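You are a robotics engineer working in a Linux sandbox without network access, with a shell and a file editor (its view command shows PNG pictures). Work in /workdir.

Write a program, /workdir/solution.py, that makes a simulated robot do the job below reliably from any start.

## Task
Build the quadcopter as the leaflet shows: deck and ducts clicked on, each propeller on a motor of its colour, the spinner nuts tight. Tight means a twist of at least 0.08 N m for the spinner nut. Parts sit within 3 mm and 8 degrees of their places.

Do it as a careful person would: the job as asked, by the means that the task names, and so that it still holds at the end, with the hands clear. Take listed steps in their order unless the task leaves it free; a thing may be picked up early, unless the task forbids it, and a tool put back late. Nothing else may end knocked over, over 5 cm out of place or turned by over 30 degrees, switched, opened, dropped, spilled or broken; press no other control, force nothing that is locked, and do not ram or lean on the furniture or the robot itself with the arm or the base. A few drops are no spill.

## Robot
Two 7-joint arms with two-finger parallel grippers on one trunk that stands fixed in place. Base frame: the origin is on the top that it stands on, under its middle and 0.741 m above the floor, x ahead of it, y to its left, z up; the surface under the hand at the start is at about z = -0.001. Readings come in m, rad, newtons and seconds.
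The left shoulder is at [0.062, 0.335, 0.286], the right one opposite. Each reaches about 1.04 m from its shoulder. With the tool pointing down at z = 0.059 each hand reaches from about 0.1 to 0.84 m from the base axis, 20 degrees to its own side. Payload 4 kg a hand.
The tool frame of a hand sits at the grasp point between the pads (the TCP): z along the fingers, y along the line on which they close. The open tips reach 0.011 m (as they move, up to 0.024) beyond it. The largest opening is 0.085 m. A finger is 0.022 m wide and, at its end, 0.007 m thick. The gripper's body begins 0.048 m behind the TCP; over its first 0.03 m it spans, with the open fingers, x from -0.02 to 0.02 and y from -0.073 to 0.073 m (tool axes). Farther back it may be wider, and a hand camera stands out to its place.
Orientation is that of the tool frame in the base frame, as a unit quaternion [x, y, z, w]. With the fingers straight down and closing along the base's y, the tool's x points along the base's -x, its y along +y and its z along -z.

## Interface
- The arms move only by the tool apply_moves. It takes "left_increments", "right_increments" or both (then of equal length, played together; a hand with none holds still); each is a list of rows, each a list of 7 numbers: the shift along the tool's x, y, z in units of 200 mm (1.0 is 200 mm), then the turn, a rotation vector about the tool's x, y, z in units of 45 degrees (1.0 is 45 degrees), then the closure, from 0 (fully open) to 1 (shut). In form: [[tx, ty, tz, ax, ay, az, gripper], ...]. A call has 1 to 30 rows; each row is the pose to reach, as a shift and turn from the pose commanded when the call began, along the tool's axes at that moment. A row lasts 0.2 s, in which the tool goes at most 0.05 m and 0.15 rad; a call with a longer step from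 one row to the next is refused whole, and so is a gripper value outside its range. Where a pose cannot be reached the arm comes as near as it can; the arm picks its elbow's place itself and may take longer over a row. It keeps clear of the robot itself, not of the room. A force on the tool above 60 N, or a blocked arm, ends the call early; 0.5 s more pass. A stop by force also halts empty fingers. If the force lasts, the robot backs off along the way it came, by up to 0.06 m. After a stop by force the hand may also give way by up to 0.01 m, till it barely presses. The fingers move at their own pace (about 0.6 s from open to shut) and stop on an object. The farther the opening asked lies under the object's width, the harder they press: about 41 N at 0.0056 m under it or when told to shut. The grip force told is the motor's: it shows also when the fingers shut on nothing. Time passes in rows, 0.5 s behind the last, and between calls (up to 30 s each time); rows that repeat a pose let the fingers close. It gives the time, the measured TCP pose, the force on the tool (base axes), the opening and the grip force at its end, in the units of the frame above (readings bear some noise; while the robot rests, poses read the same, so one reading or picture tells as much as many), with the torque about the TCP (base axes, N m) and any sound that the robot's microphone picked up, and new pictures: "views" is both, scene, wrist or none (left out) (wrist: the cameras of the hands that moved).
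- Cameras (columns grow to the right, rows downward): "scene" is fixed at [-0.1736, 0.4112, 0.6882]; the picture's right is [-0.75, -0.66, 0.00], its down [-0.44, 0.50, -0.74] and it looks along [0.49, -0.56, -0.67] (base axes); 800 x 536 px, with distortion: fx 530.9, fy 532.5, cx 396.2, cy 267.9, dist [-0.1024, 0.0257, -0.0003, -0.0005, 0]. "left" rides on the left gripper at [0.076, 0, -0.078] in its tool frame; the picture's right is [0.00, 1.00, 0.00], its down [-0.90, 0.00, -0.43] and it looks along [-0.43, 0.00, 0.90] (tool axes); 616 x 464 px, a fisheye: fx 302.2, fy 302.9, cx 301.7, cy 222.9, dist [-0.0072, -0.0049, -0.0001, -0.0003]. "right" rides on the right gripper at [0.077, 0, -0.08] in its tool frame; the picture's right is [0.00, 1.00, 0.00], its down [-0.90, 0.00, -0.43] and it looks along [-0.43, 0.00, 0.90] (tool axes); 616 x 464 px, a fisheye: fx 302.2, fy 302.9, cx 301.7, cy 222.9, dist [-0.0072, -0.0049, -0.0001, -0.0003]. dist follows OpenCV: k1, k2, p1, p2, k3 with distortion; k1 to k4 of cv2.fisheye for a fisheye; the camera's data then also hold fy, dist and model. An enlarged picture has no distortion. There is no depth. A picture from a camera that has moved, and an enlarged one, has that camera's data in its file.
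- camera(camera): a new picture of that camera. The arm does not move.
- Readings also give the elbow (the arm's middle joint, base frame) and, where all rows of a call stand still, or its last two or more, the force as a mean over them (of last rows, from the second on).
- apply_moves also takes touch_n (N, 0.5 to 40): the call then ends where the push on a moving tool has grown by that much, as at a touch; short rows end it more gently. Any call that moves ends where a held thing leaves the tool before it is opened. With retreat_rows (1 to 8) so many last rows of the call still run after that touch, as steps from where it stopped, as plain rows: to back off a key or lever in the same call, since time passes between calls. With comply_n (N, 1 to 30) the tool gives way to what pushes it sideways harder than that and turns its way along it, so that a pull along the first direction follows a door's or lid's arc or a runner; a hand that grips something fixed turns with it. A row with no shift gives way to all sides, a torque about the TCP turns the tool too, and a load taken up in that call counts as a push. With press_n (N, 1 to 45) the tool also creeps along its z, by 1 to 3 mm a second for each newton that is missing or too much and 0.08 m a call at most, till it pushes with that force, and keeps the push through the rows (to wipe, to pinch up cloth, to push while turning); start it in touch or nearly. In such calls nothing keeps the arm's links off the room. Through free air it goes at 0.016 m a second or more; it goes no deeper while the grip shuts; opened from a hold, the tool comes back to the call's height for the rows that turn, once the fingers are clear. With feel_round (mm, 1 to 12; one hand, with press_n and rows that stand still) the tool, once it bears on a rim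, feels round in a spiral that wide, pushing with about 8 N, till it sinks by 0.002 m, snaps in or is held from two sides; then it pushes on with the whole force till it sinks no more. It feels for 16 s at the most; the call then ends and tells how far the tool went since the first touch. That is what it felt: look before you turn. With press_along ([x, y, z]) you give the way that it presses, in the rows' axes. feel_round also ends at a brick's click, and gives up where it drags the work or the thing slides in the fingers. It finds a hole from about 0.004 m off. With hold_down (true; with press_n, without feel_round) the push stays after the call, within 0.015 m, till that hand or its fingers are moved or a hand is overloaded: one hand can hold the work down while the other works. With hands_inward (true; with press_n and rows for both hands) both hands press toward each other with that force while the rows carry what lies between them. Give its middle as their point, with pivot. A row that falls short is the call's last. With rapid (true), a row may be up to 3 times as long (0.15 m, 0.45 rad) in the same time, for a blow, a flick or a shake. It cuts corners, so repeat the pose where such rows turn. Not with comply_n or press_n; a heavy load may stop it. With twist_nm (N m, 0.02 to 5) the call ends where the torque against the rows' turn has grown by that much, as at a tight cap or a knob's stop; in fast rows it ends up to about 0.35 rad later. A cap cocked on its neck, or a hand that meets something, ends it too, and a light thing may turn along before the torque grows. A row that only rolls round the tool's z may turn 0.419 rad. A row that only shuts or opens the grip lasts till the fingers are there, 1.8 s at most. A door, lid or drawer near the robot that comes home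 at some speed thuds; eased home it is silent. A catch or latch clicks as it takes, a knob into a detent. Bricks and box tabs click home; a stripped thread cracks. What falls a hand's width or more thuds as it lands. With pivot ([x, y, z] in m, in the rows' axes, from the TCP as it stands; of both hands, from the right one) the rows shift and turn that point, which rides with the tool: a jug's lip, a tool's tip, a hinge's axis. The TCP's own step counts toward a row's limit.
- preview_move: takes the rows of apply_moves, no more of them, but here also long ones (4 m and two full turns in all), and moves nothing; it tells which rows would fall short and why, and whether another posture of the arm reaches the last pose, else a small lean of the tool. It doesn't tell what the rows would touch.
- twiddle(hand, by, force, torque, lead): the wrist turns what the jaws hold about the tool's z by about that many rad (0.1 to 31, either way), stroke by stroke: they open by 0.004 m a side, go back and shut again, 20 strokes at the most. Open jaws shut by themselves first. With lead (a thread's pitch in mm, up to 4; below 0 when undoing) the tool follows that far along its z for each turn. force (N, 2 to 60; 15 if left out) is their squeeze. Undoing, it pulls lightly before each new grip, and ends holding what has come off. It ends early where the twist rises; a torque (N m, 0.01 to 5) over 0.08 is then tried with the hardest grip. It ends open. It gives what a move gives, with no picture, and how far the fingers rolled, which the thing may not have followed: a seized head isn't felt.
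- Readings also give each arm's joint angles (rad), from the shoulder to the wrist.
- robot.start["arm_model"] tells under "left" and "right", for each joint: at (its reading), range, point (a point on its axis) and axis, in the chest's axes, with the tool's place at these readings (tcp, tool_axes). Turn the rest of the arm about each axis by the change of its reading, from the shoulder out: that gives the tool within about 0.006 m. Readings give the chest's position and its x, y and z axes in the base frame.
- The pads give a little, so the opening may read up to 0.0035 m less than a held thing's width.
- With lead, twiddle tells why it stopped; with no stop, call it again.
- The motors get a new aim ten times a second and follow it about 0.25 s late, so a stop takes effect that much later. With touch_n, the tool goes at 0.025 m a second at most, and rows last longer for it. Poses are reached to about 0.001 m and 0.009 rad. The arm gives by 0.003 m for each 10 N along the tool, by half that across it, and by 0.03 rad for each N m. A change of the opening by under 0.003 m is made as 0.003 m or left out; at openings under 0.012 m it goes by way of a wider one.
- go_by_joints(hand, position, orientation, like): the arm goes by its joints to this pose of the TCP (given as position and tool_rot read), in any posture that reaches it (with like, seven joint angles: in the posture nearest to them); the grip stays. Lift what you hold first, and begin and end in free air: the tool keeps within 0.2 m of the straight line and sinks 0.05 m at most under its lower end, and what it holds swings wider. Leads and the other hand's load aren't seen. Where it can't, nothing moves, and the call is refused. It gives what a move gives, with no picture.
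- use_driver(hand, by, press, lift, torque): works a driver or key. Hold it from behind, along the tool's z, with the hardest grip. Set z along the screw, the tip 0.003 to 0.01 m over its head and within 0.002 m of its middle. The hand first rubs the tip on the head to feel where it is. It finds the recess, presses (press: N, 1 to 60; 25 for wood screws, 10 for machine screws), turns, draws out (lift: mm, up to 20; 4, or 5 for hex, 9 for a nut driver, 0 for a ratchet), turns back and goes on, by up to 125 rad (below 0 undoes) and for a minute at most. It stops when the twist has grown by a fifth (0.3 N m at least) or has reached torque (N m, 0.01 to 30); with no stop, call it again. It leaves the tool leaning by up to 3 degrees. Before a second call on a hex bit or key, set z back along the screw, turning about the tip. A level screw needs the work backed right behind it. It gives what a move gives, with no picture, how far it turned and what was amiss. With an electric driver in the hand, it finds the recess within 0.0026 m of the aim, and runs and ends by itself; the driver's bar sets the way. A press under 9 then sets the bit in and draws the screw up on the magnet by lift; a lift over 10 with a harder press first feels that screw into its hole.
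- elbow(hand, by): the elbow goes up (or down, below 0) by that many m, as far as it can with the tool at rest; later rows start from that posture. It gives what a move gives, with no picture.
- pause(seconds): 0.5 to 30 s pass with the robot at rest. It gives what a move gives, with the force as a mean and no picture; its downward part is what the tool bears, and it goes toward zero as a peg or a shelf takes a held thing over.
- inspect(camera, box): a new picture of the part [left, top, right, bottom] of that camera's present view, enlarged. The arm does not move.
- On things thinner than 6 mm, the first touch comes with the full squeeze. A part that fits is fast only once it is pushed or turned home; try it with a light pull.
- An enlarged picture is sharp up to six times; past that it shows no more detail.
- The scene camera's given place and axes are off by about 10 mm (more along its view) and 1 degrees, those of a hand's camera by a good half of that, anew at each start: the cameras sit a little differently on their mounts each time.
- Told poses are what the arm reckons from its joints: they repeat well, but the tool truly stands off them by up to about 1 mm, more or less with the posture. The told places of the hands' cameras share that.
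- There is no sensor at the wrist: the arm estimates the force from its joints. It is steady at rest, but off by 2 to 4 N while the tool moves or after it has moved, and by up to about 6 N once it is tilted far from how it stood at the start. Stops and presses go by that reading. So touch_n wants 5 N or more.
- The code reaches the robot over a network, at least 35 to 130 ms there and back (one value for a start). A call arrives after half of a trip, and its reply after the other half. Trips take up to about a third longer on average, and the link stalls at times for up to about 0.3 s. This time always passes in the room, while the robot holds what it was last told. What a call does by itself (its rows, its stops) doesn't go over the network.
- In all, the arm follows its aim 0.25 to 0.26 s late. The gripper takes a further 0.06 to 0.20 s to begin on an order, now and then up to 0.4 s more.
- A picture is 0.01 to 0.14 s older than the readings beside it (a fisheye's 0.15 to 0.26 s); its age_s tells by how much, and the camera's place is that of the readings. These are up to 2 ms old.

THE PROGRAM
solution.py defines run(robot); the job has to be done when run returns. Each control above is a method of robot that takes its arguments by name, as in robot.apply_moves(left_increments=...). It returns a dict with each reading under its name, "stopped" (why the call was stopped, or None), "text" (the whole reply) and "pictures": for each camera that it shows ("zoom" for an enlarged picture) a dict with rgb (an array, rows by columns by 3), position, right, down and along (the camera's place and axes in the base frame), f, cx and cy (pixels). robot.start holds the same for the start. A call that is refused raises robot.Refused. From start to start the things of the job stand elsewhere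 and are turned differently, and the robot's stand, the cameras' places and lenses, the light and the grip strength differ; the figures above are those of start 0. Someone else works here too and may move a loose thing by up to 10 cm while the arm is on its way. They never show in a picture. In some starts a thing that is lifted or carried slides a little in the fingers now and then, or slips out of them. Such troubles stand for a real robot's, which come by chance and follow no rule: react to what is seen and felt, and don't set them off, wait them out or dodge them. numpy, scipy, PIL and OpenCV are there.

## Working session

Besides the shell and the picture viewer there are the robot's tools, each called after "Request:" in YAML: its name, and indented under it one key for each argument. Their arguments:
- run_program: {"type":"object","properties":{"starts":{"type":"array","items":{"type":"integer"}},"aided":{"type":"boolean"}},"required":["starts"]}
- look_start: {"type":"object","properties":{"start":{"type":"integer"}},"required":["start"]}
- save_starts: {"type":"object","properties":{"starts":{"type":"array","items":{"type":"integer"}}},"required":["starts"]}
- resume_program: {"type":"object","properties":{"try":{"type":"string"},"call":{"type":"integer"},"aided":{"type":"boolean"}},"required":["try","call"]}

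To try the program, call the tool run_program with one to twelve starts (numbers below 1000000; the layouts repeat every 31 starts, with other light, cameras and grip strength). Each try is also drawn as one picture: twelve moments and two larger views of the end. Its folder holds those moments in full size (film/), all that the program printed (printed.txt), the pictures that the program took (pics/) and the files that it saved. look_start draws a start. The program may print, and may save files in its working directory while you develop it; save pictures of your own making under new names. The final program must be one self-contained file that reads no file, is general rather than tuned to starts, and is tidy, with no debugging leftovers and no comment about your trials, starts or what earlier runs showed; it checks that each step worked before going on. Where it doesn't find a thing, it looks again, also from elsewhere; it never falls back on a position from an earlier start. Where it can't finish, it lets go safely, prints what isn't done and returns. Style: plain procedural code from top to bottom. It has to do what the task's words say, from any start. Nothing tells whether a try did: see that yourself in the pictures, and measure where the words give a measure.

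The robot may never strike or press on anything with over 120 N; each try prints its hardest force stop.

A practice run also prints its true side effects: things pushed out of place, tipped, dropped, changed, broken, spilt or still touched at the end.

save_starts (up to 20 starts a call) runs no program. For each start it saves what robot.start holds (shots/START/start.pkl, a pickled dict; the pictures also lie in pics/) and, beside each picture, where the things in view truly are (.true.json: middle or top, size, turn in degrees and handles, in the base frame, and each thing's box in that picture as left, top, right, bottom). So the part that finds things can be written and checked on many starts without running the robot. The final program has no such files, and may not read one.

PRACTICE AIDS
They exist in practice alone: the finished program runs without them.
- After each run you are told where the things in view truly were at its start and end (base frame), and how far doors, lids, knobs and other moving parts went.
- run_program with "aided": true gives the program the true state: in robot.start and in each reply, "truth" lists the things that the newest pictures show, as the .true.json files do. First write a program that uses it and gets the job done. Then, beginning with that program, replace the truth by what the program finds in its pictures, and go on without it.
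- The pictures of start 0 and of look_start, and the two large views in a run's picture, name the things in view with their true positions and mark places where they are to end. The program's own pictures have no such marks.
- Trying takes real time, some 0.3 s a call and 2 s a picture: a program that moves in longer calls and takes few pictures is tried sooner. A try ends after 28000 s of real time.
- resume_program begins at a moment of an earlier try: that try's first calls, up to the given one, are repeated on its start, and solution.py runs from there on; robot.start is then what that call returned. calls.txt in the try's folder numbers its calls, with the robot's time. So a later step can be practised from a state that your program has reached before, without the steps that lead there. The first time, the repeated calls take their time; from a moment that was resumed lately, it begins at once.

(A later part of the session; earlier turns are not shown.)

Request:
run_program:
  starts: [31,32,64,34,35,37,39,40,41,42,44,45]

```text
start 31: the program ran to its end; ended at 2086 s after 767 calls; force stops 0; side effects: none; picture: runs/026_start31/film.png
truly, at the start (base frame, m): quadcopter frame middle [0.28, -0.137, 0.017], turned 176.0 degrees; flight board middle [0.466, -0.154, 0.002], turned -152.0 degrees; small camera middle [0.466, -0.422, 0.009], turned -12.0 degrees; flight battery middle [0.353, -0.458, 0.009], turned -156.0 degrees; orange propeller middle [0.403, -0.307, 0.015], turned -81.0 degrees; green propeller middle [0.444, -0.301, 0.015], turned -81.0 degrees; green propeller middle [0.486, -0.294, 0.015], turned -81.0 degrees; orange propeller middle [0.527, -0.288, 0.015], turned -81.0 degrees; battery deck middle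 [0.199, -0.378, 0.002], turned -95.0 degrees; propeller duct middle [0.176, 0.156, 0.009], turned -45.0 degrees; propeller duct middle [0.202, 0.025, 0.009], turned -161.0 degrees; propeller duct middle [0.454, 0.214, 0.009], turned 77.0 degrees; propeller duct middle [0.422, -0.008, 0.009], turned 6.0 degrees; spinner nut middle [0.511, -0.202, 0.003], turned 163.0 degrees; spinner nut middle [0.303, -0.331, 0.003], turned 11.0 degrees; spinner nut middle [0.504, -0.008, 0.003], turned -85.0 degrees
truly, at the end (base frame, m): quadcopter frame middle [0.282, -0.135, 0.017], turned 175.0 degrees; flight board middle [0.282, -0.14, 0.018], turned 175.0 degrees; small camera middle [0.288, -0.078, 0.021], turned 175.0 degrees; flight battery middle [0.282, -0.139, 0.053], turned 174.0 degrees; orange propeller middle [0.21, -0.179, 0.026], turned 85.0 degrees; green propeller middle [0.345, -0.192, 0.026], turned 85.0 degrees; green propeller middle [0.219, -0.079, 0.026], turned -94.0 degrees; orange propeller middle [0.355, -0.092, 0.026], turned -95.0 degrees; battery deck middle [0.282, -0.139, 0.04], turned 174.0 degrees; propeller duct middle [0.219, -0.079, 0.021], turned 174.0 degrees; propeller duct middle [0.345, -0.192, 0.021], turned -96.0 degrees; propeller duct middle [0.355, -0.092, 0.021], turned -6.0 degrees; propeller duct middle [0.21, -0.179, 0.021], turned 84.0 degrees; spinner nut middle [0.355, -0.092, 0.042], turned 70.0 degrees; spinner nut middle [0.21, -0.179, 0.042], turned -118.0 degrees; spinner nut middle [0.345, -0.192, 0.042], turned -126.0 degrees
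The quadcopter is built.

start 32: the program ran to its end; ended at 2175 s after 827 calls; force stops 0; side effects: none; picture: runs/026_start32/film.png
truly, at the start (base frame, m): quadcopter frame middle [0.309, -0.173, 0.019], turned -101.0 degrees; flight board middle [0.22, -0.451, 0.004], turned -37.0 degrees; small camera middle [0.172, -0.363, 0.011], turned 23.0 degrees; flight battery middle [0.434, -0.469, 0.011], turned 161.0 degrees; orange propeller middle [0.259, -0.359, 0.017], turned -100.0 degrees; green propeller middle [0.3, -0.366, 0.017], turned -100.0 degrees; green propeller middle [0.341, -0.373, 0.017], turned -100.0 degrees; orange propeller middle [0.383, -0.38, 0.017], turned -100.0 degrees; battery deck middle [0.138, -0.188, 0.004], turned 123.0 degrees; propeller duct middle [0.148, -0.006, 0.011], turned 52.0 degrees; propeller duct middle [0.175, 0.174, 0.011], turned 44.0 degrees; propeller duct middle [0.515, 0.103, 0.011], turned 34.0 degrees; propeller duct middle [0.323, 0.026, 0.011], turned 4.0 degrees; spinner nut middle [0.334, -0.478, 0.005], turned -9.0 degrees; spinner nut middle [0.527, -0.476, 0.005], turned 146.0 degrees; spinner nut middle [0.283, -0.287, 0.005], turned -43.0 degrees
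truly, at the end (base frame, m): quadcopter frame middle [0.308, -0.172, 0.019], turned -107.0 degrees; flight board middle [0.313, -0.173, 0.02], turned -107.0 degrees; small camera middle [0.254, -0.155, 0.023], turned -107.0 degrees; flight battery middle [0.312, -0.173, 0.055], turned 73.0 degrees; orange propeller middle [0.281, -0.092, 0.028], turned -17.0 degrees; green propeller middle [0.241, -0.222, 0.028], turned -19.0 degrees; green propeller middle [0.376, -0.121, 0.028], turned -15.0 degrees; orange propeller middle [0.336, -0.251, 0.028], turned -17.0 degrees; battery deck middle [0.312, -0.173, 0.042], turned 73.0 degrees; propeller duct middle [0.28, -0.092, 0.023], turned 73.0 degrees; propeller duct middle [0.336, -0.251, 0.023], turned 163.0 degrees; propeller duct middle [0.376, -0.121, 0.023], turned -107.0 degrees; propeller duct middle [0.241, -0.222, 0.023], turned 73.0 degrees; spinner nut middle [0.28, -0.092, 0.044], turned 92.0 degrees; spinner nut middle [0.241, -0.222, 0.044], turned -133.0 degrees; spinner nut middle [0.376, -0.121, 0.044], turned -59.0 degrees
The quadcopter is built.

start 64: the program ran to its end; ended at 849 s after 470 calls; force stops 0; side effects: none; picture: runs/026_start64/film.png
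truly, at the start (base frame, m): quadcopter frame middle [0.322, -0.07, 0.019], turned -86.0 degrees; flight board middle [0.189, 0.0, 0.004], turned 155.0 degrees; small camera middle [0.51, -0.112, 0.011], turned 6.0 degrees; flight battery middle [0.058, -0.211, 0.011], turned -111.0 degrees; orange propeller middle [0.296, -0.266, 0.018], turned -88.0 degrees; green propeller middle [0.338, -0.265, 0.018], turned -88.0 degrees; green propeller middle [0.38, -0.263, 0.018], turned -88.0 degrees; orange propeller middle [0.422, -0.262, 0.018], turned -88.0 degrees; battery deck middle [0.308, -0.354, 0.004], turned -85.0 degrees; propeller duct middle [0.332, 0.235, 0.011], turned -10.0 degrees; propeller duct middle [0.324, 0.095, 0.011], turned 112.0 degrees; propeller duct middle [0.564, 0.259, 0.011], turned -100.0 degrees; propeller duct middle [0.448, 0.091, 0.011], turned -102.0 degrees; spinner nut middle [0.474, -0.065, 0.006], turned 28.0 degrees; spinner nut middle [0.487, -0.001, 0.006], turned -19.0 degrees; spinner nut middle [0.421, -0.076, 0.006], turned 12.0 degrees
truly, at the end (base frame, m): quadcopter frame middle [0.3, -0.06, 0.019], turned -88.0 degrees; flight board middle [0.304, -0.06, 0.02], turned 92.0 degrees; small camera middle [0.243, -0.062, 0.023], turned -88.0 degrees; flight battery middle [0.304, -0.06, 0.052], turned 92.0 degrees; orange propeller middle [0.352, -0.126, 0.029], turned -178.0 degrees; green propeller middle [0.347, 0.01, 0.029], turned -178.0 degrees; green propeller middle [0.38, -0.263, 0.018], turned -88.0 degrees; orange propeller middle [0.422, -0.262, 0.018], turned -88.0 degrees; battery deck middle [0.304, -0.06, 0.042], turned -88.0 degrees; propeller duct middle [0.253, -0.13, 0.023], turned 2.0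 degrees; propeller duct middle [0.347, 0.01, 0.023], turned 2.0 degrees; propeller duct middle [0.247, 0.006, 0.023], turned -178.0 degrees; propeller duct middle [0.353, -0.126, 0.023], turned 93.0 degrees; spinner nut middle [0.474, -0.065, 0.006], turned 28.0 degrees; spinner nut middle [0.487, -0.001, 0.006], turned -19.0 degrees; spinner nut middle [0.421, -0.076, 0.006], turned 12.0 degrees
Not fitted: orange propeller, green propeller, spinner nut, spinner nut, spinner nut, spinner nut.

start 34: the program ran to its end; ended at 2061 s after 788 calls; force stops 0; side effects: none; picture: runs/026_start34/film.png
truly, at the start (base frame, m): quadcopter frame middle [0.38, -0.046, 0.014], turned -69.0 degrees; flight board middle [0.188, -0.118, -0.001], turned -122.0 degrees; small camera middle [0.521, -0.058, 0.006], turned -96.0 degrees; flight battery middle [0.506, -0.285, 0.006], turned 19.0 degrees; orange propeller middle [0.381, -0.21, 0.012], turned -78.0 degrees; green propeller middle [0.422, -0.201, 0.012], turned -78.0 degrees; green propeller middle [0.463, -0.192, 0.012], turned -78.0 degrees; orange propeller middle [0.504, -0.183, 0.012], turned -78.0 degrees; battery deck middle [0.319, -0.342, -0.001], turned -125.0 degrees; propeller duct middle [0.22, 0.255, 0.005], turned 180.0 degrees; propeller duct middle [0.2, -0.011, 0.005], turned -72.0 degrees; propeller duct middle [0.572, 0.268, 0.005], turned 46.0 degrees; propeller duct middle [0.323, 0.125, 0.005], turned -65.0 degrees; spinner nut middle [0.172, -0.235, 0.0], turned 71.0 degrees; spinner nut middle [0.5, 0.056, 0.0], turned 81.0 degrees; spinner nut middle [0.703, -0.289, 0.0], turned -51.0 degrees
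truly, at the end (base frame, m): quadcopter frame middle [0.361, -0.039, 0.014], turned -72.0 degrees; flight board middle [0.365, -0.038, 0.015], turned -72.0 degrees; small camera middle [0.306, -0.057, 0.018], turned -72.0 degrees; flight battery middle [0.365, -0.037, 0.049], turned -72.0 degrees; orange propeller middle [0.429, -0.089, 0.023], turned -162.0 degrees; green propeller middle [0.388, 0.041, 0.023], turned -162.0 degrees; green propeller middle [0.334, -0.119, 0.023], turned 19.0 degrees; orange propeller middle [0.292, 0.01, 0.023], turned 18.0 degrees; battery deck middle [0.364, -0.038, 0.037], turned 108.0 degrees; propeller duct middle [0.334, -0.119, 0.017], turned -163.0 degrees; propeller duct middle [0.292, 0.011, 0.017], turned -162.0 degrees; propeller duct middle [0.388, 0.041, 0.017], turned -72.0 degrees; propeller duct middle [0.429, -0.089, 0.017], turned 18.0 degrees; spinner nut middle [0.388, 0.041, 0.038], turned -133.0 degrees; spinner nut middle [0.292, 0.011, 0.038], turned 45.0 degrees; spinner nut middle [0.334, -0.119, 0.038], turned -104.0 degrees
The quadcopter is built.

start 35: the program ran to its end; ended at 2289 s after 877 calls; force stops 0; side effects: none; picture: runs/026_start35/film.png
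truly, at the start (base frame, m): quadcopter frame middle [0.424, -0.365, 0.016], turned -86.0 degrees; flight board middle [0.475, -0.692, 0.001], turned -126.0 degrees; small camera middle [0.131, -0.477, 0.008], turned 94.0 degrees; flight battery middle [0.135, -0.648, 0.008], turned 125.0 degrees; orange propeller middle [0.357, -0.591, 0.014], turned -83.0 degrees; green propeller middle [0.399, -0.586, 0.014], turned -83.0 degrees; green propeller middle [0.441, -0.581, 0.014], turned -83.0 degrees; orange propeller middle [0.482, -0.575, 0.014], turned -83.0 degrees; battery deck middle [0.303, -0.487, 0.001], turned 102.0 degrees; propeller duct middle [0.24, -0.116, 0.008], turned -67.0 degrees; propeller duct middle [0.182, -0.308, 0.008], turned 12.0 degrees; propeller duct middle [0.508, -0.037, 0.008], turned -102.0 degrees; propeller duct middle [0.374, -0.198, 0.008], turned -167.0 degrees; spinner nut middle [0.31, -0.698, 0.002], turned -69.0 degrees; spinner nut middle [0.466, -0.483, 0.002], turned 178.0 degrees; spinner nut middle [0.286, -0.375, 0.002], turned 130.0 degrees
truly, at the end (base frame, m): quadcopter frame middle [0.398, -0.359, 0.016], turned -94.0 degrees; flight board middle [0.402, -0.359, 0.017], turned 86.0 degrees; small camera middle [0.341, -0.355, 0.02], turned -94.0 degrees; flight battery middle [0.402, -0.359, 0.052], turned -93.0 degrees; orange propeller middle [0.443, -0.43, 0.025], turned 176.0 degrees; green propeller middle [0.452, -0.294, 0.025], turned -3.0 degrees; green propeller middle [0.344, -0.424, 0.025], turned -4.0 degrees; orange propeller middle [0.352, -0.288, 0.025], turned -4.0 degrees; battery deck middle [0.402, -0.359, 0.039], turned 86.0 degrees; propeller duct middle [0.344, -0.424, 0.02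], turned -94.0 degrees; propeller duct middle [0.443, -0.43, 0.02], turned 86.0 degrees; propeller duct middle [0.452, -0.294, 0.02], turned 86.0 degrees; propeller duct middle [0.352, -0.288, 0.02], turned 177.0 degrees; spinner nut middle [0.443, -0.43, 0.041], turned -69.0 degrees; spinner nut middle [0.352, -0.288, 0.041], turned 93.0 degrees; spinner nut middle [0.452, -0.294, 0.041], turned 76.0 degrees
The quadcopter is built.

start 37: the program ran to its end; ended at 1015 s after 555 calls; force stops 0; side effects: none; picture: runs/026_start37/film.png
truly, at the start (base frame, m): quadcopter frame middle [0.229, -0.189, 0.014], turned 40.0 degrees; flight board middle [0.318, -0.564, -0.001], turned -177.0 degrees; small camera middle [0.339, -0.339, 0.006], turned -160.0 degrees; flight battery middle [0.178, -0.479, 0.006], turned 42.0 degrees; orange propeller middle [0.35, -0.451, 0.012], turned -83.0 degrees; green propeller middle [0.392, -0.445, 0.012], turned -83.0 degrees; green propeller middle [0.434, -0.44, 0.012], turned -83.0 degrees; orange propeller middle [0.475, -0.435, 0.012], turned -83.0 degrees; battery deck middle [0.669, -0.448, -0.001], turned -111.0 degrees; propeller duct middle [0.252, 0.048, 0.005], turned 106.0 degrees; propeller duct middle [0.478, -0.296, 0.005], turned -71.0 degrees; propeller duct middle [0.449, 0.112, 0.005], turned 88.0 degrees; propeller duct middle [0.44, -0.029, 0.005], turned 26.0 degrees; spinner nut middle [0.436, -0.214, 0.0], turned 77.0 degrees; spinner nut middle [0.54, -0.438, 0.0], turned 106.0 degrees; spinner nut middle [0.246, -0.32, 0.0], turned 59.0 degrees
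truly, at the end (base frame, m): quadcopter frame middle [0.24, -0.141, 0.014], turned 39.0 degrees; flight board middle [0.237, -0.138, 0.015], turned -140.0 degrees; small camera middle [0.276, -0.185, 0.018], turned 40.0 degrees; flight battery middle [0.238, -0.138, 0.05], turned -140.0 degrees; orange propeller middle [0.261, -0.059, 0.023], turned -50.0 degrees; green propeller middle [0.156, -0.145, 0.023], turned -51.0 degrees; green propeller middle [0.324, -0.136, 0.023], turned 130.0 degrees; orange propeller middle [0.475, -0.435, 0.012], turned -83.0 degrees; battery deck middle [0.237, -0.138, 0.037], turned 40.0 degrees; propeller duct middle [0.219, -0.223, 0.018], turned -141.0 degrees; propeller duct middle [0.324, -0.136, 0.018], turned 129.0 degrees; propeller duct middle [0.26, -0.059, 0.018], turned 40.0 degrees; propeller duct middle [0.156, -0.145, 0.018], turned 39.0 degrees; spinner nut middle [0.436, -0.214, 0.0], turned 77.0 degrees; spinner nut middle [0.463, -0.1, 0.0], turned 15.0 degrees; spinner nut middle [0.246, -0.32, 0.0], turned 59.0 degrees
Not fitted: orange propeller, spinner nut, spinner nut, spinner nut, spinner nut.

start 39: the program ran to its end; ended at 1917 s after 709 calls; force stops 0; side effects: none; picture: runs/026_start39/film.png
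truly, at the start (base frame, m): quadcopter frame middle [0.389, 0.01, 0.019], turned -75.0 degrees; flight board middle [0.544, -0.273, 0.004], turned -19.0 degrees; small camera middle [0.183, -0.093, 0.011], turned -52.0 degrees; flight battery middle [0.126, -0.174, 0.011], turned -49.0 degrees; orange propeller middle [0.312, -0.221, 0.017], turned -78.0 degrees; green propeller middle [0.353, -0.212, 0.017], turned -78.0 degrees; green propeller middle [0.394, -0.203, 0.017], turned -78.0 degrees; orange propeller middle [0.435, -0.194, 0.017], turned -78.0 degrees; battery deck middle [0.168, -0.012, 0.004], turned -102.0 degrees; propeller duct middle [0.205, 0.253, 0.011], turned -102.0 degrees; propeller duct middle [0.153, 0.099, 0.011], turned -23.0 degrees; propeller duct middle [0.444, 0.299, 0.011], turned 18.0 degrees; propeller duct middle [0.364, 0.168, 0.011], turned -77.0 degrees; spinner nut middle [0.384, -0.122, 0.005], turned -1.0 degrees; spinner nut middle [0.267, -0.046, 0.005], turned 150.0 degrees; spinner nut middle [0.252, -0.113, 0.005], turned 77.0 degrees
truly, at the end (base frame, m): quadcopter frame middle [0.39, 0.012, 0.019], turned -79.0 degrees; flight board middle [0.394, 0.013, 0.02], turned 100.0 degrees; small camera middle [0.334, 0.001, 0.023], turned -79.0 degrees; flight battery middle [0.394, 0.013, 0.055], turned -79.0 degrees; orange propeller middle [0.452, -0.046, 0.028], turned -169.0 degrees; green propeller middle [0.427, 0.088, 0.028], turned -170.0 degrees; green propeller middle [0.354, -0.064, 0.028], turned 11.0 degrees; orange propeller middle [0.328, 0.069, 0.028], turned 10.0 degrees; battery deck middle [0.394, 0.012, 0.042], turned -79.0 degrees; propeller duct middle [0.354, -0.065, 0.023], turned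 -80.0 degrees; propeller duct middle [0.328, 0.069, 0.023], turned -168.0 degrees; propeller duct middle [0.452, -0.046, 0.023], turned -168.0 degrees; propeller duct middle [0.426, 0.088, 0.023], turned -169.0 degrees; spinner nut middle [0.452, -0.046, 0.044], turned -159.0 degrees; spinner nut middle [0.328, 0.069, 0.044], turned -133.0 degrees; spinner nut middle [0.426, 0.088, 0.044], turned -101.0 degrees
The quadcopter is built.

start 40: the program ran to its end; ended at 2133 s after 798 calls; force stops 0; side effects: none; picture: runs/026_start40/film.png
truly, at the start (base frame, m): quadcopter frame middle [0.36, -0.213, 0.014], turned 8.0 degrees; flight board middle [0.176, -0.202, -0.001], turned 91.0 degrees; small camera middle [0.347, -0.464, 0.006], turned 137.0 degrees; flight battery middle [0.582, -0.517, 0.006], turned -91.0 degrees; orange propeller middle [0.404, -0.384, 0.012], turned -94.0 degrees; green propeller middle [0.445, -0.387, 0.012], turned -94.0 degrees; green propeller middle [0.487, -0.39, 0.012], turned -94.0 degrees; orange propeller middle [0.529, -0.392, 0.012], turned -94.0 degrees; battery deck middle [0.125, -0.462, -0.001], turned 44.0 degrees; propeller duct middle [0.214, -0.084, 0.006], turned 147.0 degrees; propeller duct middle [0.204, -0.342, 0.006], turned -84.0 degrees; propeller duct middle [0.41, 0.068, 0.006], turned -71.0 degrees; propeller duct middle [0.423, -0.048, 0.006], turned 0.0 degrees; spinner nut middle [0.493, -0.236, 0.0], turned 85.0 degrees; spinner nut middle [0.284, -0.374, 0.0], turned -140.0 degrees; spinner nut middle [0.293, -0.451, 0.0], turned 76.0 degrees
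truly, at the end (base frame, m): quadcopter frame middle [0.36, -0.21, 0.014], turned 3.0 degrees; flight board middle [0.36, -0.205, 0.015], turned -177.0 degrees; small camera middle [0.362, -0.267, 0.018], turned 3.0 degrees; flight battery middle [0.36, -0.206, 0.05], turned -177.0 degrees; orange propeller middle [0.294, -0.263, 0.023], turned 93.0 degrees; green propeller middle [0.289, -0.163, 0.023], turned -87.0 degrees; green propeller middle [0.43, -0.256, 0.023], turned 93.0 degrees; orange propeller middle [0.425, -0.156, 0.023], turned -86.0 degrees; battery deck middle [0.36, -0.206, 0.037], turned 3.0 degrees; propeller duct middle [0.43, -0.256, 0.018], turned 3.0 degrees; propeller duct middle [0.295, -0.263, 0.018], turned 3.0 degrees; propeller duct middle [0.289, -0.163, 0.018], turned -87.0 degrees; propeller duct middle [0.425, -0.156, 0.018], turned -177.0 degrees; spinner nut middle [0.425, -0.156, 0.039], turned -116.0 degrees; spinner nut middle [0.295, -0.263, 0.039], turned 84.0 degrees; spinner nut middle [0.289, -0.163, 0.039], turned -23.0 degrees
The quadcopter is built.

start 41: the program ran to its end; ended at 2241 s after 842 calls; force stops 0; side effects: none; picture: runs/026_start41/film.png
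truly, at the start (base frame, m): quadcopter frame middle [0.36, -0.112, 0.014], turned -78.0 degrees; flight board middle [0.142, -0.251, -0.001], turned 75.0 degrees; small camera middle [0.322, -0.438, 0.006], turned 31.0 degrees; flight battery middle [0.432, 0.037, 0.006], turned -152.0 degrees; orange propeller middle [0.398, -0.275, 0.013], turned -94.0 degrees; green propeller middle [0.44, -0.279, 0.013], turned -94.0 degrees; green propeller middle [0.482, -0.282, 0.013], turned -94.0 degrees; orange propeller middle [0.524, -0.285, 0.013], turned -94.0 degrees; battery deck middle [0.192, -0.395, -0.001], turned -78.0 degrees; propeller duct middle [0.254, 0.189, 0.006], turned 19.0 degrees; propeller duct middle [0.295, 0.065, 0.006], turned 21.0 degrees; propeller duct middle [0.138, -0.006, 0.006], turned 73.0 degrees; propeller duct middle [0.165, -0.142, 0.006], turned 44.0 degrees; spinner nut middle [0.406, 0.112, 0.0], turned -142.0 degrees; spinner nut middle [0.338, -0.341, 0.0], turned -172.0 degrees; spinner nut middle [0.494, -0.053, 0.0], turned 15.0 degrees
truly, at the end (base frame, m): quadcopter frame middle [0.366, -0.104, 0.014], turned -84.0 degrees; flight board middle [0.37, -0.103, 0.015], turned -83.0 degrees; small camera middle [0.309, -0.11, 0.018], turned -82.0 degrees; flight battery middle [0.37, -0.103, 0.05], turned 97.0 degrees; orange propeller middle [0.423, -0.165, 0.024], turned -173.0 degrees; green propeller middle [0.408, -0.03, 0.024], turned 7.0 degrees; green propeller middle [0.324, -0.177, 0.024], turned -172.0 degrees; orange propeller middle [0.309, -0.042, 0.024], turned -172.0 degrees; battery deck middle [0.37, -0.103, 0.037], turned 97.0 degrees; propeller duct middle [0.423, -0.165, 0.018], turned 96.0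 degrees; propeller duct middle [0.408, -0.03, 0.018], turned -173.0 degrees; propeller duct middle [0.324, -0.177, 0.018], turned -83.0 degrees; propeller duct middle [0.309, -0.042, 0.018], turned 97.0 degrees; spinner nut middle [0.423, -0.165, 0.039], turned -160.0 degrees; spinner nut middle [0.408, -0.03, 0.039], turned 119.0 degrees; spinner nut middle [0.324, -0.177, 0.039], turned -115.0 degrees
The quadcopter is built.

start 42: the program ran to its end; ended at 2614 s after 1114 calls; force stops 0; side effects: none; picture: runs/026_start42/film.png
truly, at the start (base frame, m): quadcopter frame middle [0.369, -0.318, 0.012], turned -133.0 degrees; flight board middle [0.145, -0.402, -0.003], turned -14.0 degrees; small camera middle [0.225, -0.569, 0.004], turned 166.0 degrees; flight battery middle [0.194, -0.332, 0.004], turned 176.0 degrees; orange propeller middle [0.295, -0.482, 0.011], turned -96.0 degrees; green propeller middle [0.336, -0.486, 0.011], turned -96.0 degrees; green propeller middle [0.378, -0.49, 0.011], turned -96.0 degrees; orange propeller middle [0.42, -0.494, 0.011], turned -96.0 degrees; battery deck middle [0.127, -0.489, -0.003], turned 115.0 degrees; propeller duct middle [0.263, 0.004, 0.004], turned -63.0 degrees; propeller duct middle [0.326, -0.139, 0.004], turned -89.0 degrees; propeller duct middle [0.498, -0.046, 0.004], turned -77.0 degrees; propeller duct middle [0.173, -0.222, 0.004], turned -47.0 degrees; spinner nut middle [0.215, -0.406, -0.001], turned -160.0 degrees; spinner nut middle [0.535, -0.68, -0.001], turned -1.0 degrees; spinner nut middle [0.409, -0.619, -0.001], turned -103.0 degrees
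truly, at the end (base frame, m): quadcopter frame middle [0.359, -0.302, 0.012], turned -138.0 degrees; flight board middle [0.362, -0.305, 0.013], turned 42.0 degrees; small camera middle [0.321, -0.26, 0.016], turned -138.0 degrees; flight battery middle [0.362, -0.305, 0.048], turned -138.0 degrees; orange propeller middle [0.376, -0.219, 0.022], turned -48.0 degrees; green propeller middle [0.275, -0.311, 0.022], turned -48.0 degrees; green propeller middle [0.443, -0.294, 0.022], turned 133.0 degrees; orange propeller middle [0.342, -0.385, 0.022], turned 132.0 degrees; battery deck middle [0.362, -0.305, 0.035], turned -138.0 degrees; propeller duct middle [0.443, -0.294, 0.016], turned 132.0 degrees; propeller duct middle [0.376, -0.219, 0.016], turned -139.0 degrees; propeller duct middle [0.342, -0.385, 0.016], turned -48.0 degrees; propeller duct middle [0.275, -0.31, 0.016], turned 42.0 degrees; spinner nut middle [0.275, -0.31, 0.037], turned -119.0 degrees; spinner nut middle [0.443, -0.294, 0.037], turned -126.0 degrees; spinner nut middle [0.342, -0.385, 0.037], turned -71.0 degrees
The quadcopter is built.

start 44: the program ran to its end; ended at 2102 s after 799 calls; force stops 0; side effects: none; picture: runs/026_start44/film.png
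truly, at the start (base frame, m): quadcopter frame middle [0.411, -0.056, 0.012], turned -81.0 degrees; flight board middle [0.257, -0.157, -0.003], turned 149.0 degrees; small camera middle [0.377, 0.065, 0.004], turned -36.0 degrees; flight battery middle [0.116, -0.183, 0.004], turned 49.0 degrees; orange propeller middle [0.377, -0.321, 0.011], turned -65.0 degrees; green propeller middle [0.416, -0.303, 0.011], turned -65.0 degrees; green propeller middle [0.454, -0.286, 0.011], turned -65.0 degrees; orange propeller middle [0.492, -0.268, 0.011], turned -65.0 degrees; battery deck middle [0.215, -0.314, -0.003], turned -145.0 degrees; propeller duct middle [0.124, 0.207, 0.004], turned -53.0 degrees; propeller duct middle [0.128, -0.002, 0.004], turned 93.0 degrees; propeller duct middle [0.406, 0.244, 0.004], turned -96.0 degrees; propeller duct middle [0.468, 0.132, 0.004], turned -167.0 degrees; spinner nut middle [0.538, -0.161, -0.002], turned 84.0 degrees; spinner nut middle [0.322, -0.203, -0.002], turned -87.0 degrees; spinner nut middle [0.252, -0.053, -0.002], turned -8.0 degrees
truly, at the end (base frame, m): quadcopter frame middle [0.412, -0.05, 0.012], turned -85.0 degrees; flight board middle [0.416, -0.049, 0.013], turned 95.0 degrees; small camera middle [0.355, -0.055, 0.016], turned -85.0 degrees; flight battery middle [0.416, -0.05, 0.049], turned -85.0 degrees; orange propeller middle [0.356, 0.014, 0.022], turned 6.0 degrees; green propeller middle [0.368, -0.122, 0.022], turned 6.0 degrees; green propeller middle [0.456, 0.023, 0.022], turned -175.0 degrees; orange propeller middle [0.468, -0.113, 0.022], turned -175.0 degrees; battery deck middle [0.416, -0.049, 0.035], turned -85.0 degrees; propeller duct middle [0.368, -0.122, 0.016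], turned -175.0 degrees; propeller duct middle [0.356, 0.014, 0.016], turned -175.0 degrees; propeller duct middle [0.456, 0.023, 0.016], turned 95.0 degrees; propeller duct middle [0.468, -0.113, 0.016], turned 5.0 degrees; spinner nut middle [0.456, 0.023, 0.037], turned -89.0 degrees; spinner nut middle [0.356, 0.014, 0.037], turned -147.0 degrees; spinner nut middle [0.368, -0.122, 0.037], turned 12.0 degrees
The quadcopter is built.

start 45: the program ran to its end; ended at 2075 s after 799 calls; force stops 0; side effects: none; picture: runs/026_start45/film.png
truly, at the start (base frame, m): quadcopter frame middle [0.396, -0.001, 0.022], turned -93.0 degrees; flight board middle [0.161, 0.061, 0.007], turned -25.0 degrees; small camera middle [0.202, -0.268, 0.014], turned -133.0 degrees; flight battery middle [0.291, -0.145, 0.014], turned 179.0 degrees; orange propeller middle [0.387, -0.22, 0.02], turned -84.0 degrees; green propeller middle [0.429, -0.215, 0.02], turned -84.0 degrees; green propeller middle [0.47, -0.211, 0.02], turned -84.0 degrees; orange propeller middle [0.512, -0.207, 0.02], turned -84.0 degrees; battery deck middle [0.11, -0.214, 0.007], turned 69.0 degrees; propeller duct middle [0.224, 0.184, 0.013], turned -71.0 degrees; propeller duct middle [0.204, -0.027, 0.013], turned -75.0 degrees; propeller duct middle [0.382, 0.291, 0.013], turned -62.0 degrees; propeller duct middle [0.439, 0.174, 0.013], turned 89.0 degrees; spinner nut middle [0.515, -0.022, 0.008], turned 178.0 degrees; spinner nut middle [0.377, -0.133, 0.008], turned -99.0 degrees; spinner nut middle [0.334, -0.356, 0.008], turned 68.0 degrees
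truly, at the end (base frame, m): quadcopter frame middle [0.393, 0.004, 0.022], turned -99.0 degrees; flight board middle [0.397, 0.004, 0.023], turned -100.0 degrees; small camera middle [0.336, 0.014, 0.026], turned -100.0 degrees; flight battery middle [0.397, 0.003, 0.057], turned -99.0 degrees; orange propeller middle [0.431, -0.071, 0.031], turned 171.0 degrees; green propeller middle [0.453, 0.064, 0.031], turned 169.0 degrees; green propeller middle [0.333, -0.055, 0.031], turned -13.0 degrees; orange propeller middle [0.354, 0.08, 0.031], turned -10.0 degrees; battery deck middle [0.397, 0.004, 0.045], turned 81.0 degrees; propeller duct middle [0.431, -0.071, 0.026], turned -9.0 degrees; propeller duct middle [0.354, 0.08, 0.026], turned -99.0 degrees; propeller duct middle [0.332, -0.055, 0.026], turned -100.0 degrees; propeller duct middle [0.453, 0.064, 0.026], turned -9.0 degrees; spinner nut middle [0.354, 0.08, 0.046], turned 37.0 degrees; spinner nut middle [0.431, -0.071, 0.046], turned -80.0 degrees; spinner nut middle [0.453, 0.064, 0.046], turned 142.0 degrees
The quadcopter is built.
```

```bash
cd /workdir; cp solution.py tmp/sol026.py; python3 brief.py '026*' | sed 's/| [a-z]*\.[lr] OK //g'; cat tmp/dry.txt | cut -c1-260
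```

```text
026_start31 ['TIME 2086.2 calls 767 real 2838'] | came.r(170) feel feel !insert !travel !insert !travel !insert set | came.l feel OK | deck.r(150) set | batt.r(170) OK | oran.l(170) OK | nut/90.r(120) set | nut/90.r(120) set | nut/90.r(120) DROP#660 !travel !set L2 | nut/90.r(120) set | nut/90.l(120) set | nut.l OK
026_start32 ['TIME 2175.1 calls 824 real 2916'] | came.l(170) OK | boar.l(150) REF set | deck.l feel OK | nut/90.r(120) REF REF set | oran.l(170) OK | gree.l(170) OK | nut/90.r(122w23) !pick | nut/90.r(98w21) set | nut/90.r(130) set | nut/90.r(122w23) !pick room | nut/90.r(150) set room SLIDE | nut/90.r(90) set | nut/90.r(120) set | nut.l OK
026_start34 ['TIME 2060.9 calls 787 real 2883'] | fram.r set | came.r feel OK | deck.l(170) set | deck.l feel OK | nut/90.l(140) set | nut/90.l(150) set | nut/90.l(120) REF set room SLIDE | nut/90.r(70w18) set | nut/90.r(130) set | nut.r OK
026_start35 ['TIME 2289.2 calls 874 real 2980'] | fram.r set | came.r(160) DROP#139 !travel !set L2 | boar.r(170) OK | came.r(160) !pick L2 | came.r(170) OK | nut/90.r(120) set | duct.l(170) set | nut.r DROP#593 !travel !insert L2 | nut/90.l(150) set | nut/117.r(60) set | nut/90.l(120) REF set | nut/90.r(95w23) set | nut/90.r(120) REF set | nut/90.r(90w18) set | nut/90.l(120) REF set | nut.r OK
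026_start37 ['TIME 1015.0 calls 555 real 1264'] | fram.l set | came.l(170) OK | boar.r(160) OK | deck.r(170) set | batt.l(130) set | gree.r(160) OK room | gree.r(120) set room | nut/90.r(90w23) set room room room room room room room room room room room room room room room room room room room room room room room room room room room room room room room
026_start39 ['TIME 1917.0 calls 708 real 2597'] | boar.r(170) OK | nut/90.l(120) set | nut/90.l(140) set | nut/90.l(120) REF set room SLIDE | nut/90.r(80w18) set | nut/90.l(120) set | nut.r OK
026_start40 ['TIME 2133.3 calls 796 real 2770'] room | duct.l set | deck.r(120) REF REF set | batt.r(170) OK | nut/90.r(150) set | oran.r(170) OK | nut/90.r(140) DROP#579 !travel !set L2 | nut/90.r(81w21) set | nut/90.l(140) set | nut/90.r(90) set | nut/90.l(120) set | nut/90.r(90) set | nut/90.r(120) DROP#757 !pick L2 | nut.l OK
026_start41 ['TIME 2241.3 calls 837 real 2885'] | came.l(160) REF OK | boar.l(160) OK | deck.r(150) REF set | nut/90.r(150) set | nut/90.r(80) set | nut/90.l(120) set | nut/90.r(90w23) DROP#620 !travel !set L2 | nut/117.r(80) set | nut/90.r(150) REF REF set | nut.r DROP#684 !travel !insert L2 | nut/117.r(80) set | nut/90.l(120) REF set | nut/90.l(90) set | nut/90.l(130) set | nut.l OK
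026_start42 ['TIME 2614.4 calls 1111 real 3334'] | fram.r(170) set | came.r(170) OK | boar.r(150) set | boar.r DROP#227 !pick L7 | deck.r(140) set | batt.l(170) OK | duct.l feel OK | gree.r(170) OK | nut/90.r(80) set | nut/90.l(120) set | nut.r !pick L44 | nut.r DROP#791 !travel !insert L8 | nut/90.r(90) set | nut/90.r(130) REF REF set | nut/90.r(70w18) set | nut/90.l(120) REF set | nut/90.l(90) set | nut/90.r(140) set room SLIDE | nut/90.r(90w23) set | nut/90.r(130) set | nut.r OK
026_start44 ['TIME 2102.2 calls 796 real 2886'] | came.r feel OK | deck.l(170) set | batt.l DROP#219 !pick L2 | batt.l DROP#242 !travel !insert L | gree.r feel OK | nut/90.r(130) set | nut/90.r(90) set | nut/90.l(140) set | nut/90.l(90) set | nut/90.l(130) REF REF set | nut/90.l(90) set | nut/90.r(150) REF set | nut.r OK
026_start45 ['TIME 2075.3 calls 793 real 2818'] | came.l(170) OK | deck.l(170) !pick L | deck.l(150) set | deck.l REF REF REF REF OK | nut/90.l(120) set | nut/90.l(120) REF set | nut/90.r(80) set | nut/90.l(120) DROP#659 !travel !set L2 | nut/90.r(150) set | nut/90.r(90) set | nut/90.l(140) REF set | nut.l OK
026_start64 ['TIME 849.0 calls 470 real 1234'] | fram.l set | deck.r(170) set | batt.l(160) feel feel OK room room room room room room room room room room room room room room room room room room room room room room room room room room room room room room room room room room
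4_start0   ok  cpu 36 robot 1483 wall 8 r:deck.r nut moves 4
4_start1   ok  cpu 140 robot 1647 wall 8 r:boar.l s:SLIDE nut moves 7
5_start2   MISSING [('orange', [[422.0, -262.0]])] cpu 351 robot 1504 wall 2 r:deck.l r:gree.r nut moves 7
4_start3   ok  cpu 289 robot 1507 wall 3 r:fram.r r:deck.l s:SLIDE nut moves 5
4_start4   ok  cpu 144 robot 1549 wall 6 r:came.r r:duct.l nut moves 6
7_start5   MISSING [('deck', [[63.0, -476.0]]), ('nut', [[63.0, -403.0]])] cpu 130 robot 1333 wall 3 r:fram.l r:came.l r:duct.l nut moves 5
5_start6   MISSING [('orange', [[476.0, -435.0]]), ('nut', [[441.0, -110.0]])] cpu 90 robot 1415 wall 3 r:fram.l r:deck.r r:batt.l r:gree.r !travel r:nut.r! !travel r:nut.r! !travel r:nut.r! !travel r:nut.r! nut moves 8
5_start8   ok  cpu 71 robot 1482 wall 6 s:SLIDE nut moves 5
5_start9   ok  cpu 115 robot 1570 wall 9 r:duct.l r:deck.r nut moves 6
_start10   ok  cpu 109 robot 1541 wall 1 r:deck.r nut moves 7
_start11   ok  cpu 120 robot 1674 wall 2 r:fram.l r:boar.r r:deck.r s:SLIDE nut moves 8
_start12   MISSING [('orange', [[181.0, -401.0]])] cpu 121 robot 1623 wall 2 r:came.r r:duct.r r:gree.r r:gree.r nut moves 7
_start13   ok  cpu 202 robot 1526 wall 3 r:deck.l nut moves 7
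_start14   ok  cpu 173 robot 1517 wall 7 r:deck.l nut moves 6
_start15   ok  cpu 93 robot 1488 wall 3  nut moves 7
_start17   ok  cpu 61 robot 1601 wall 5 r:fram.r r:came.r r:deck.r s:SLIDE nut moves 6
_start16   MISSING [('camera', [[109.0, -493.0]])] cpu 163 robot 1512 wall 6 r:fram.l !travel r:came.r! !travel r:came.r! !travel r:came.r! !travel r:came.r! !travel r:came.r! !travel r:came.r! r:deck.r nut moves 6
_start19   MISSING [('nut', [[459.0, -92.0], [428.0, -21.0], [684.0, -314.0], [527.0, -137.0]])] cpu 28 robot 657 wall 3 r:deck.r !travel r:nut.r! !travel r:nut.r! !travel r:nut.r! !travel r:nut.r! nut moves 4
_start18   ok  cpu 44 robot 1464 wall 3 s:SLIDE nut moves 6
_start20   ok  cpu 44 robot 1568 wall 4 r:deck.l nut moves 6
```

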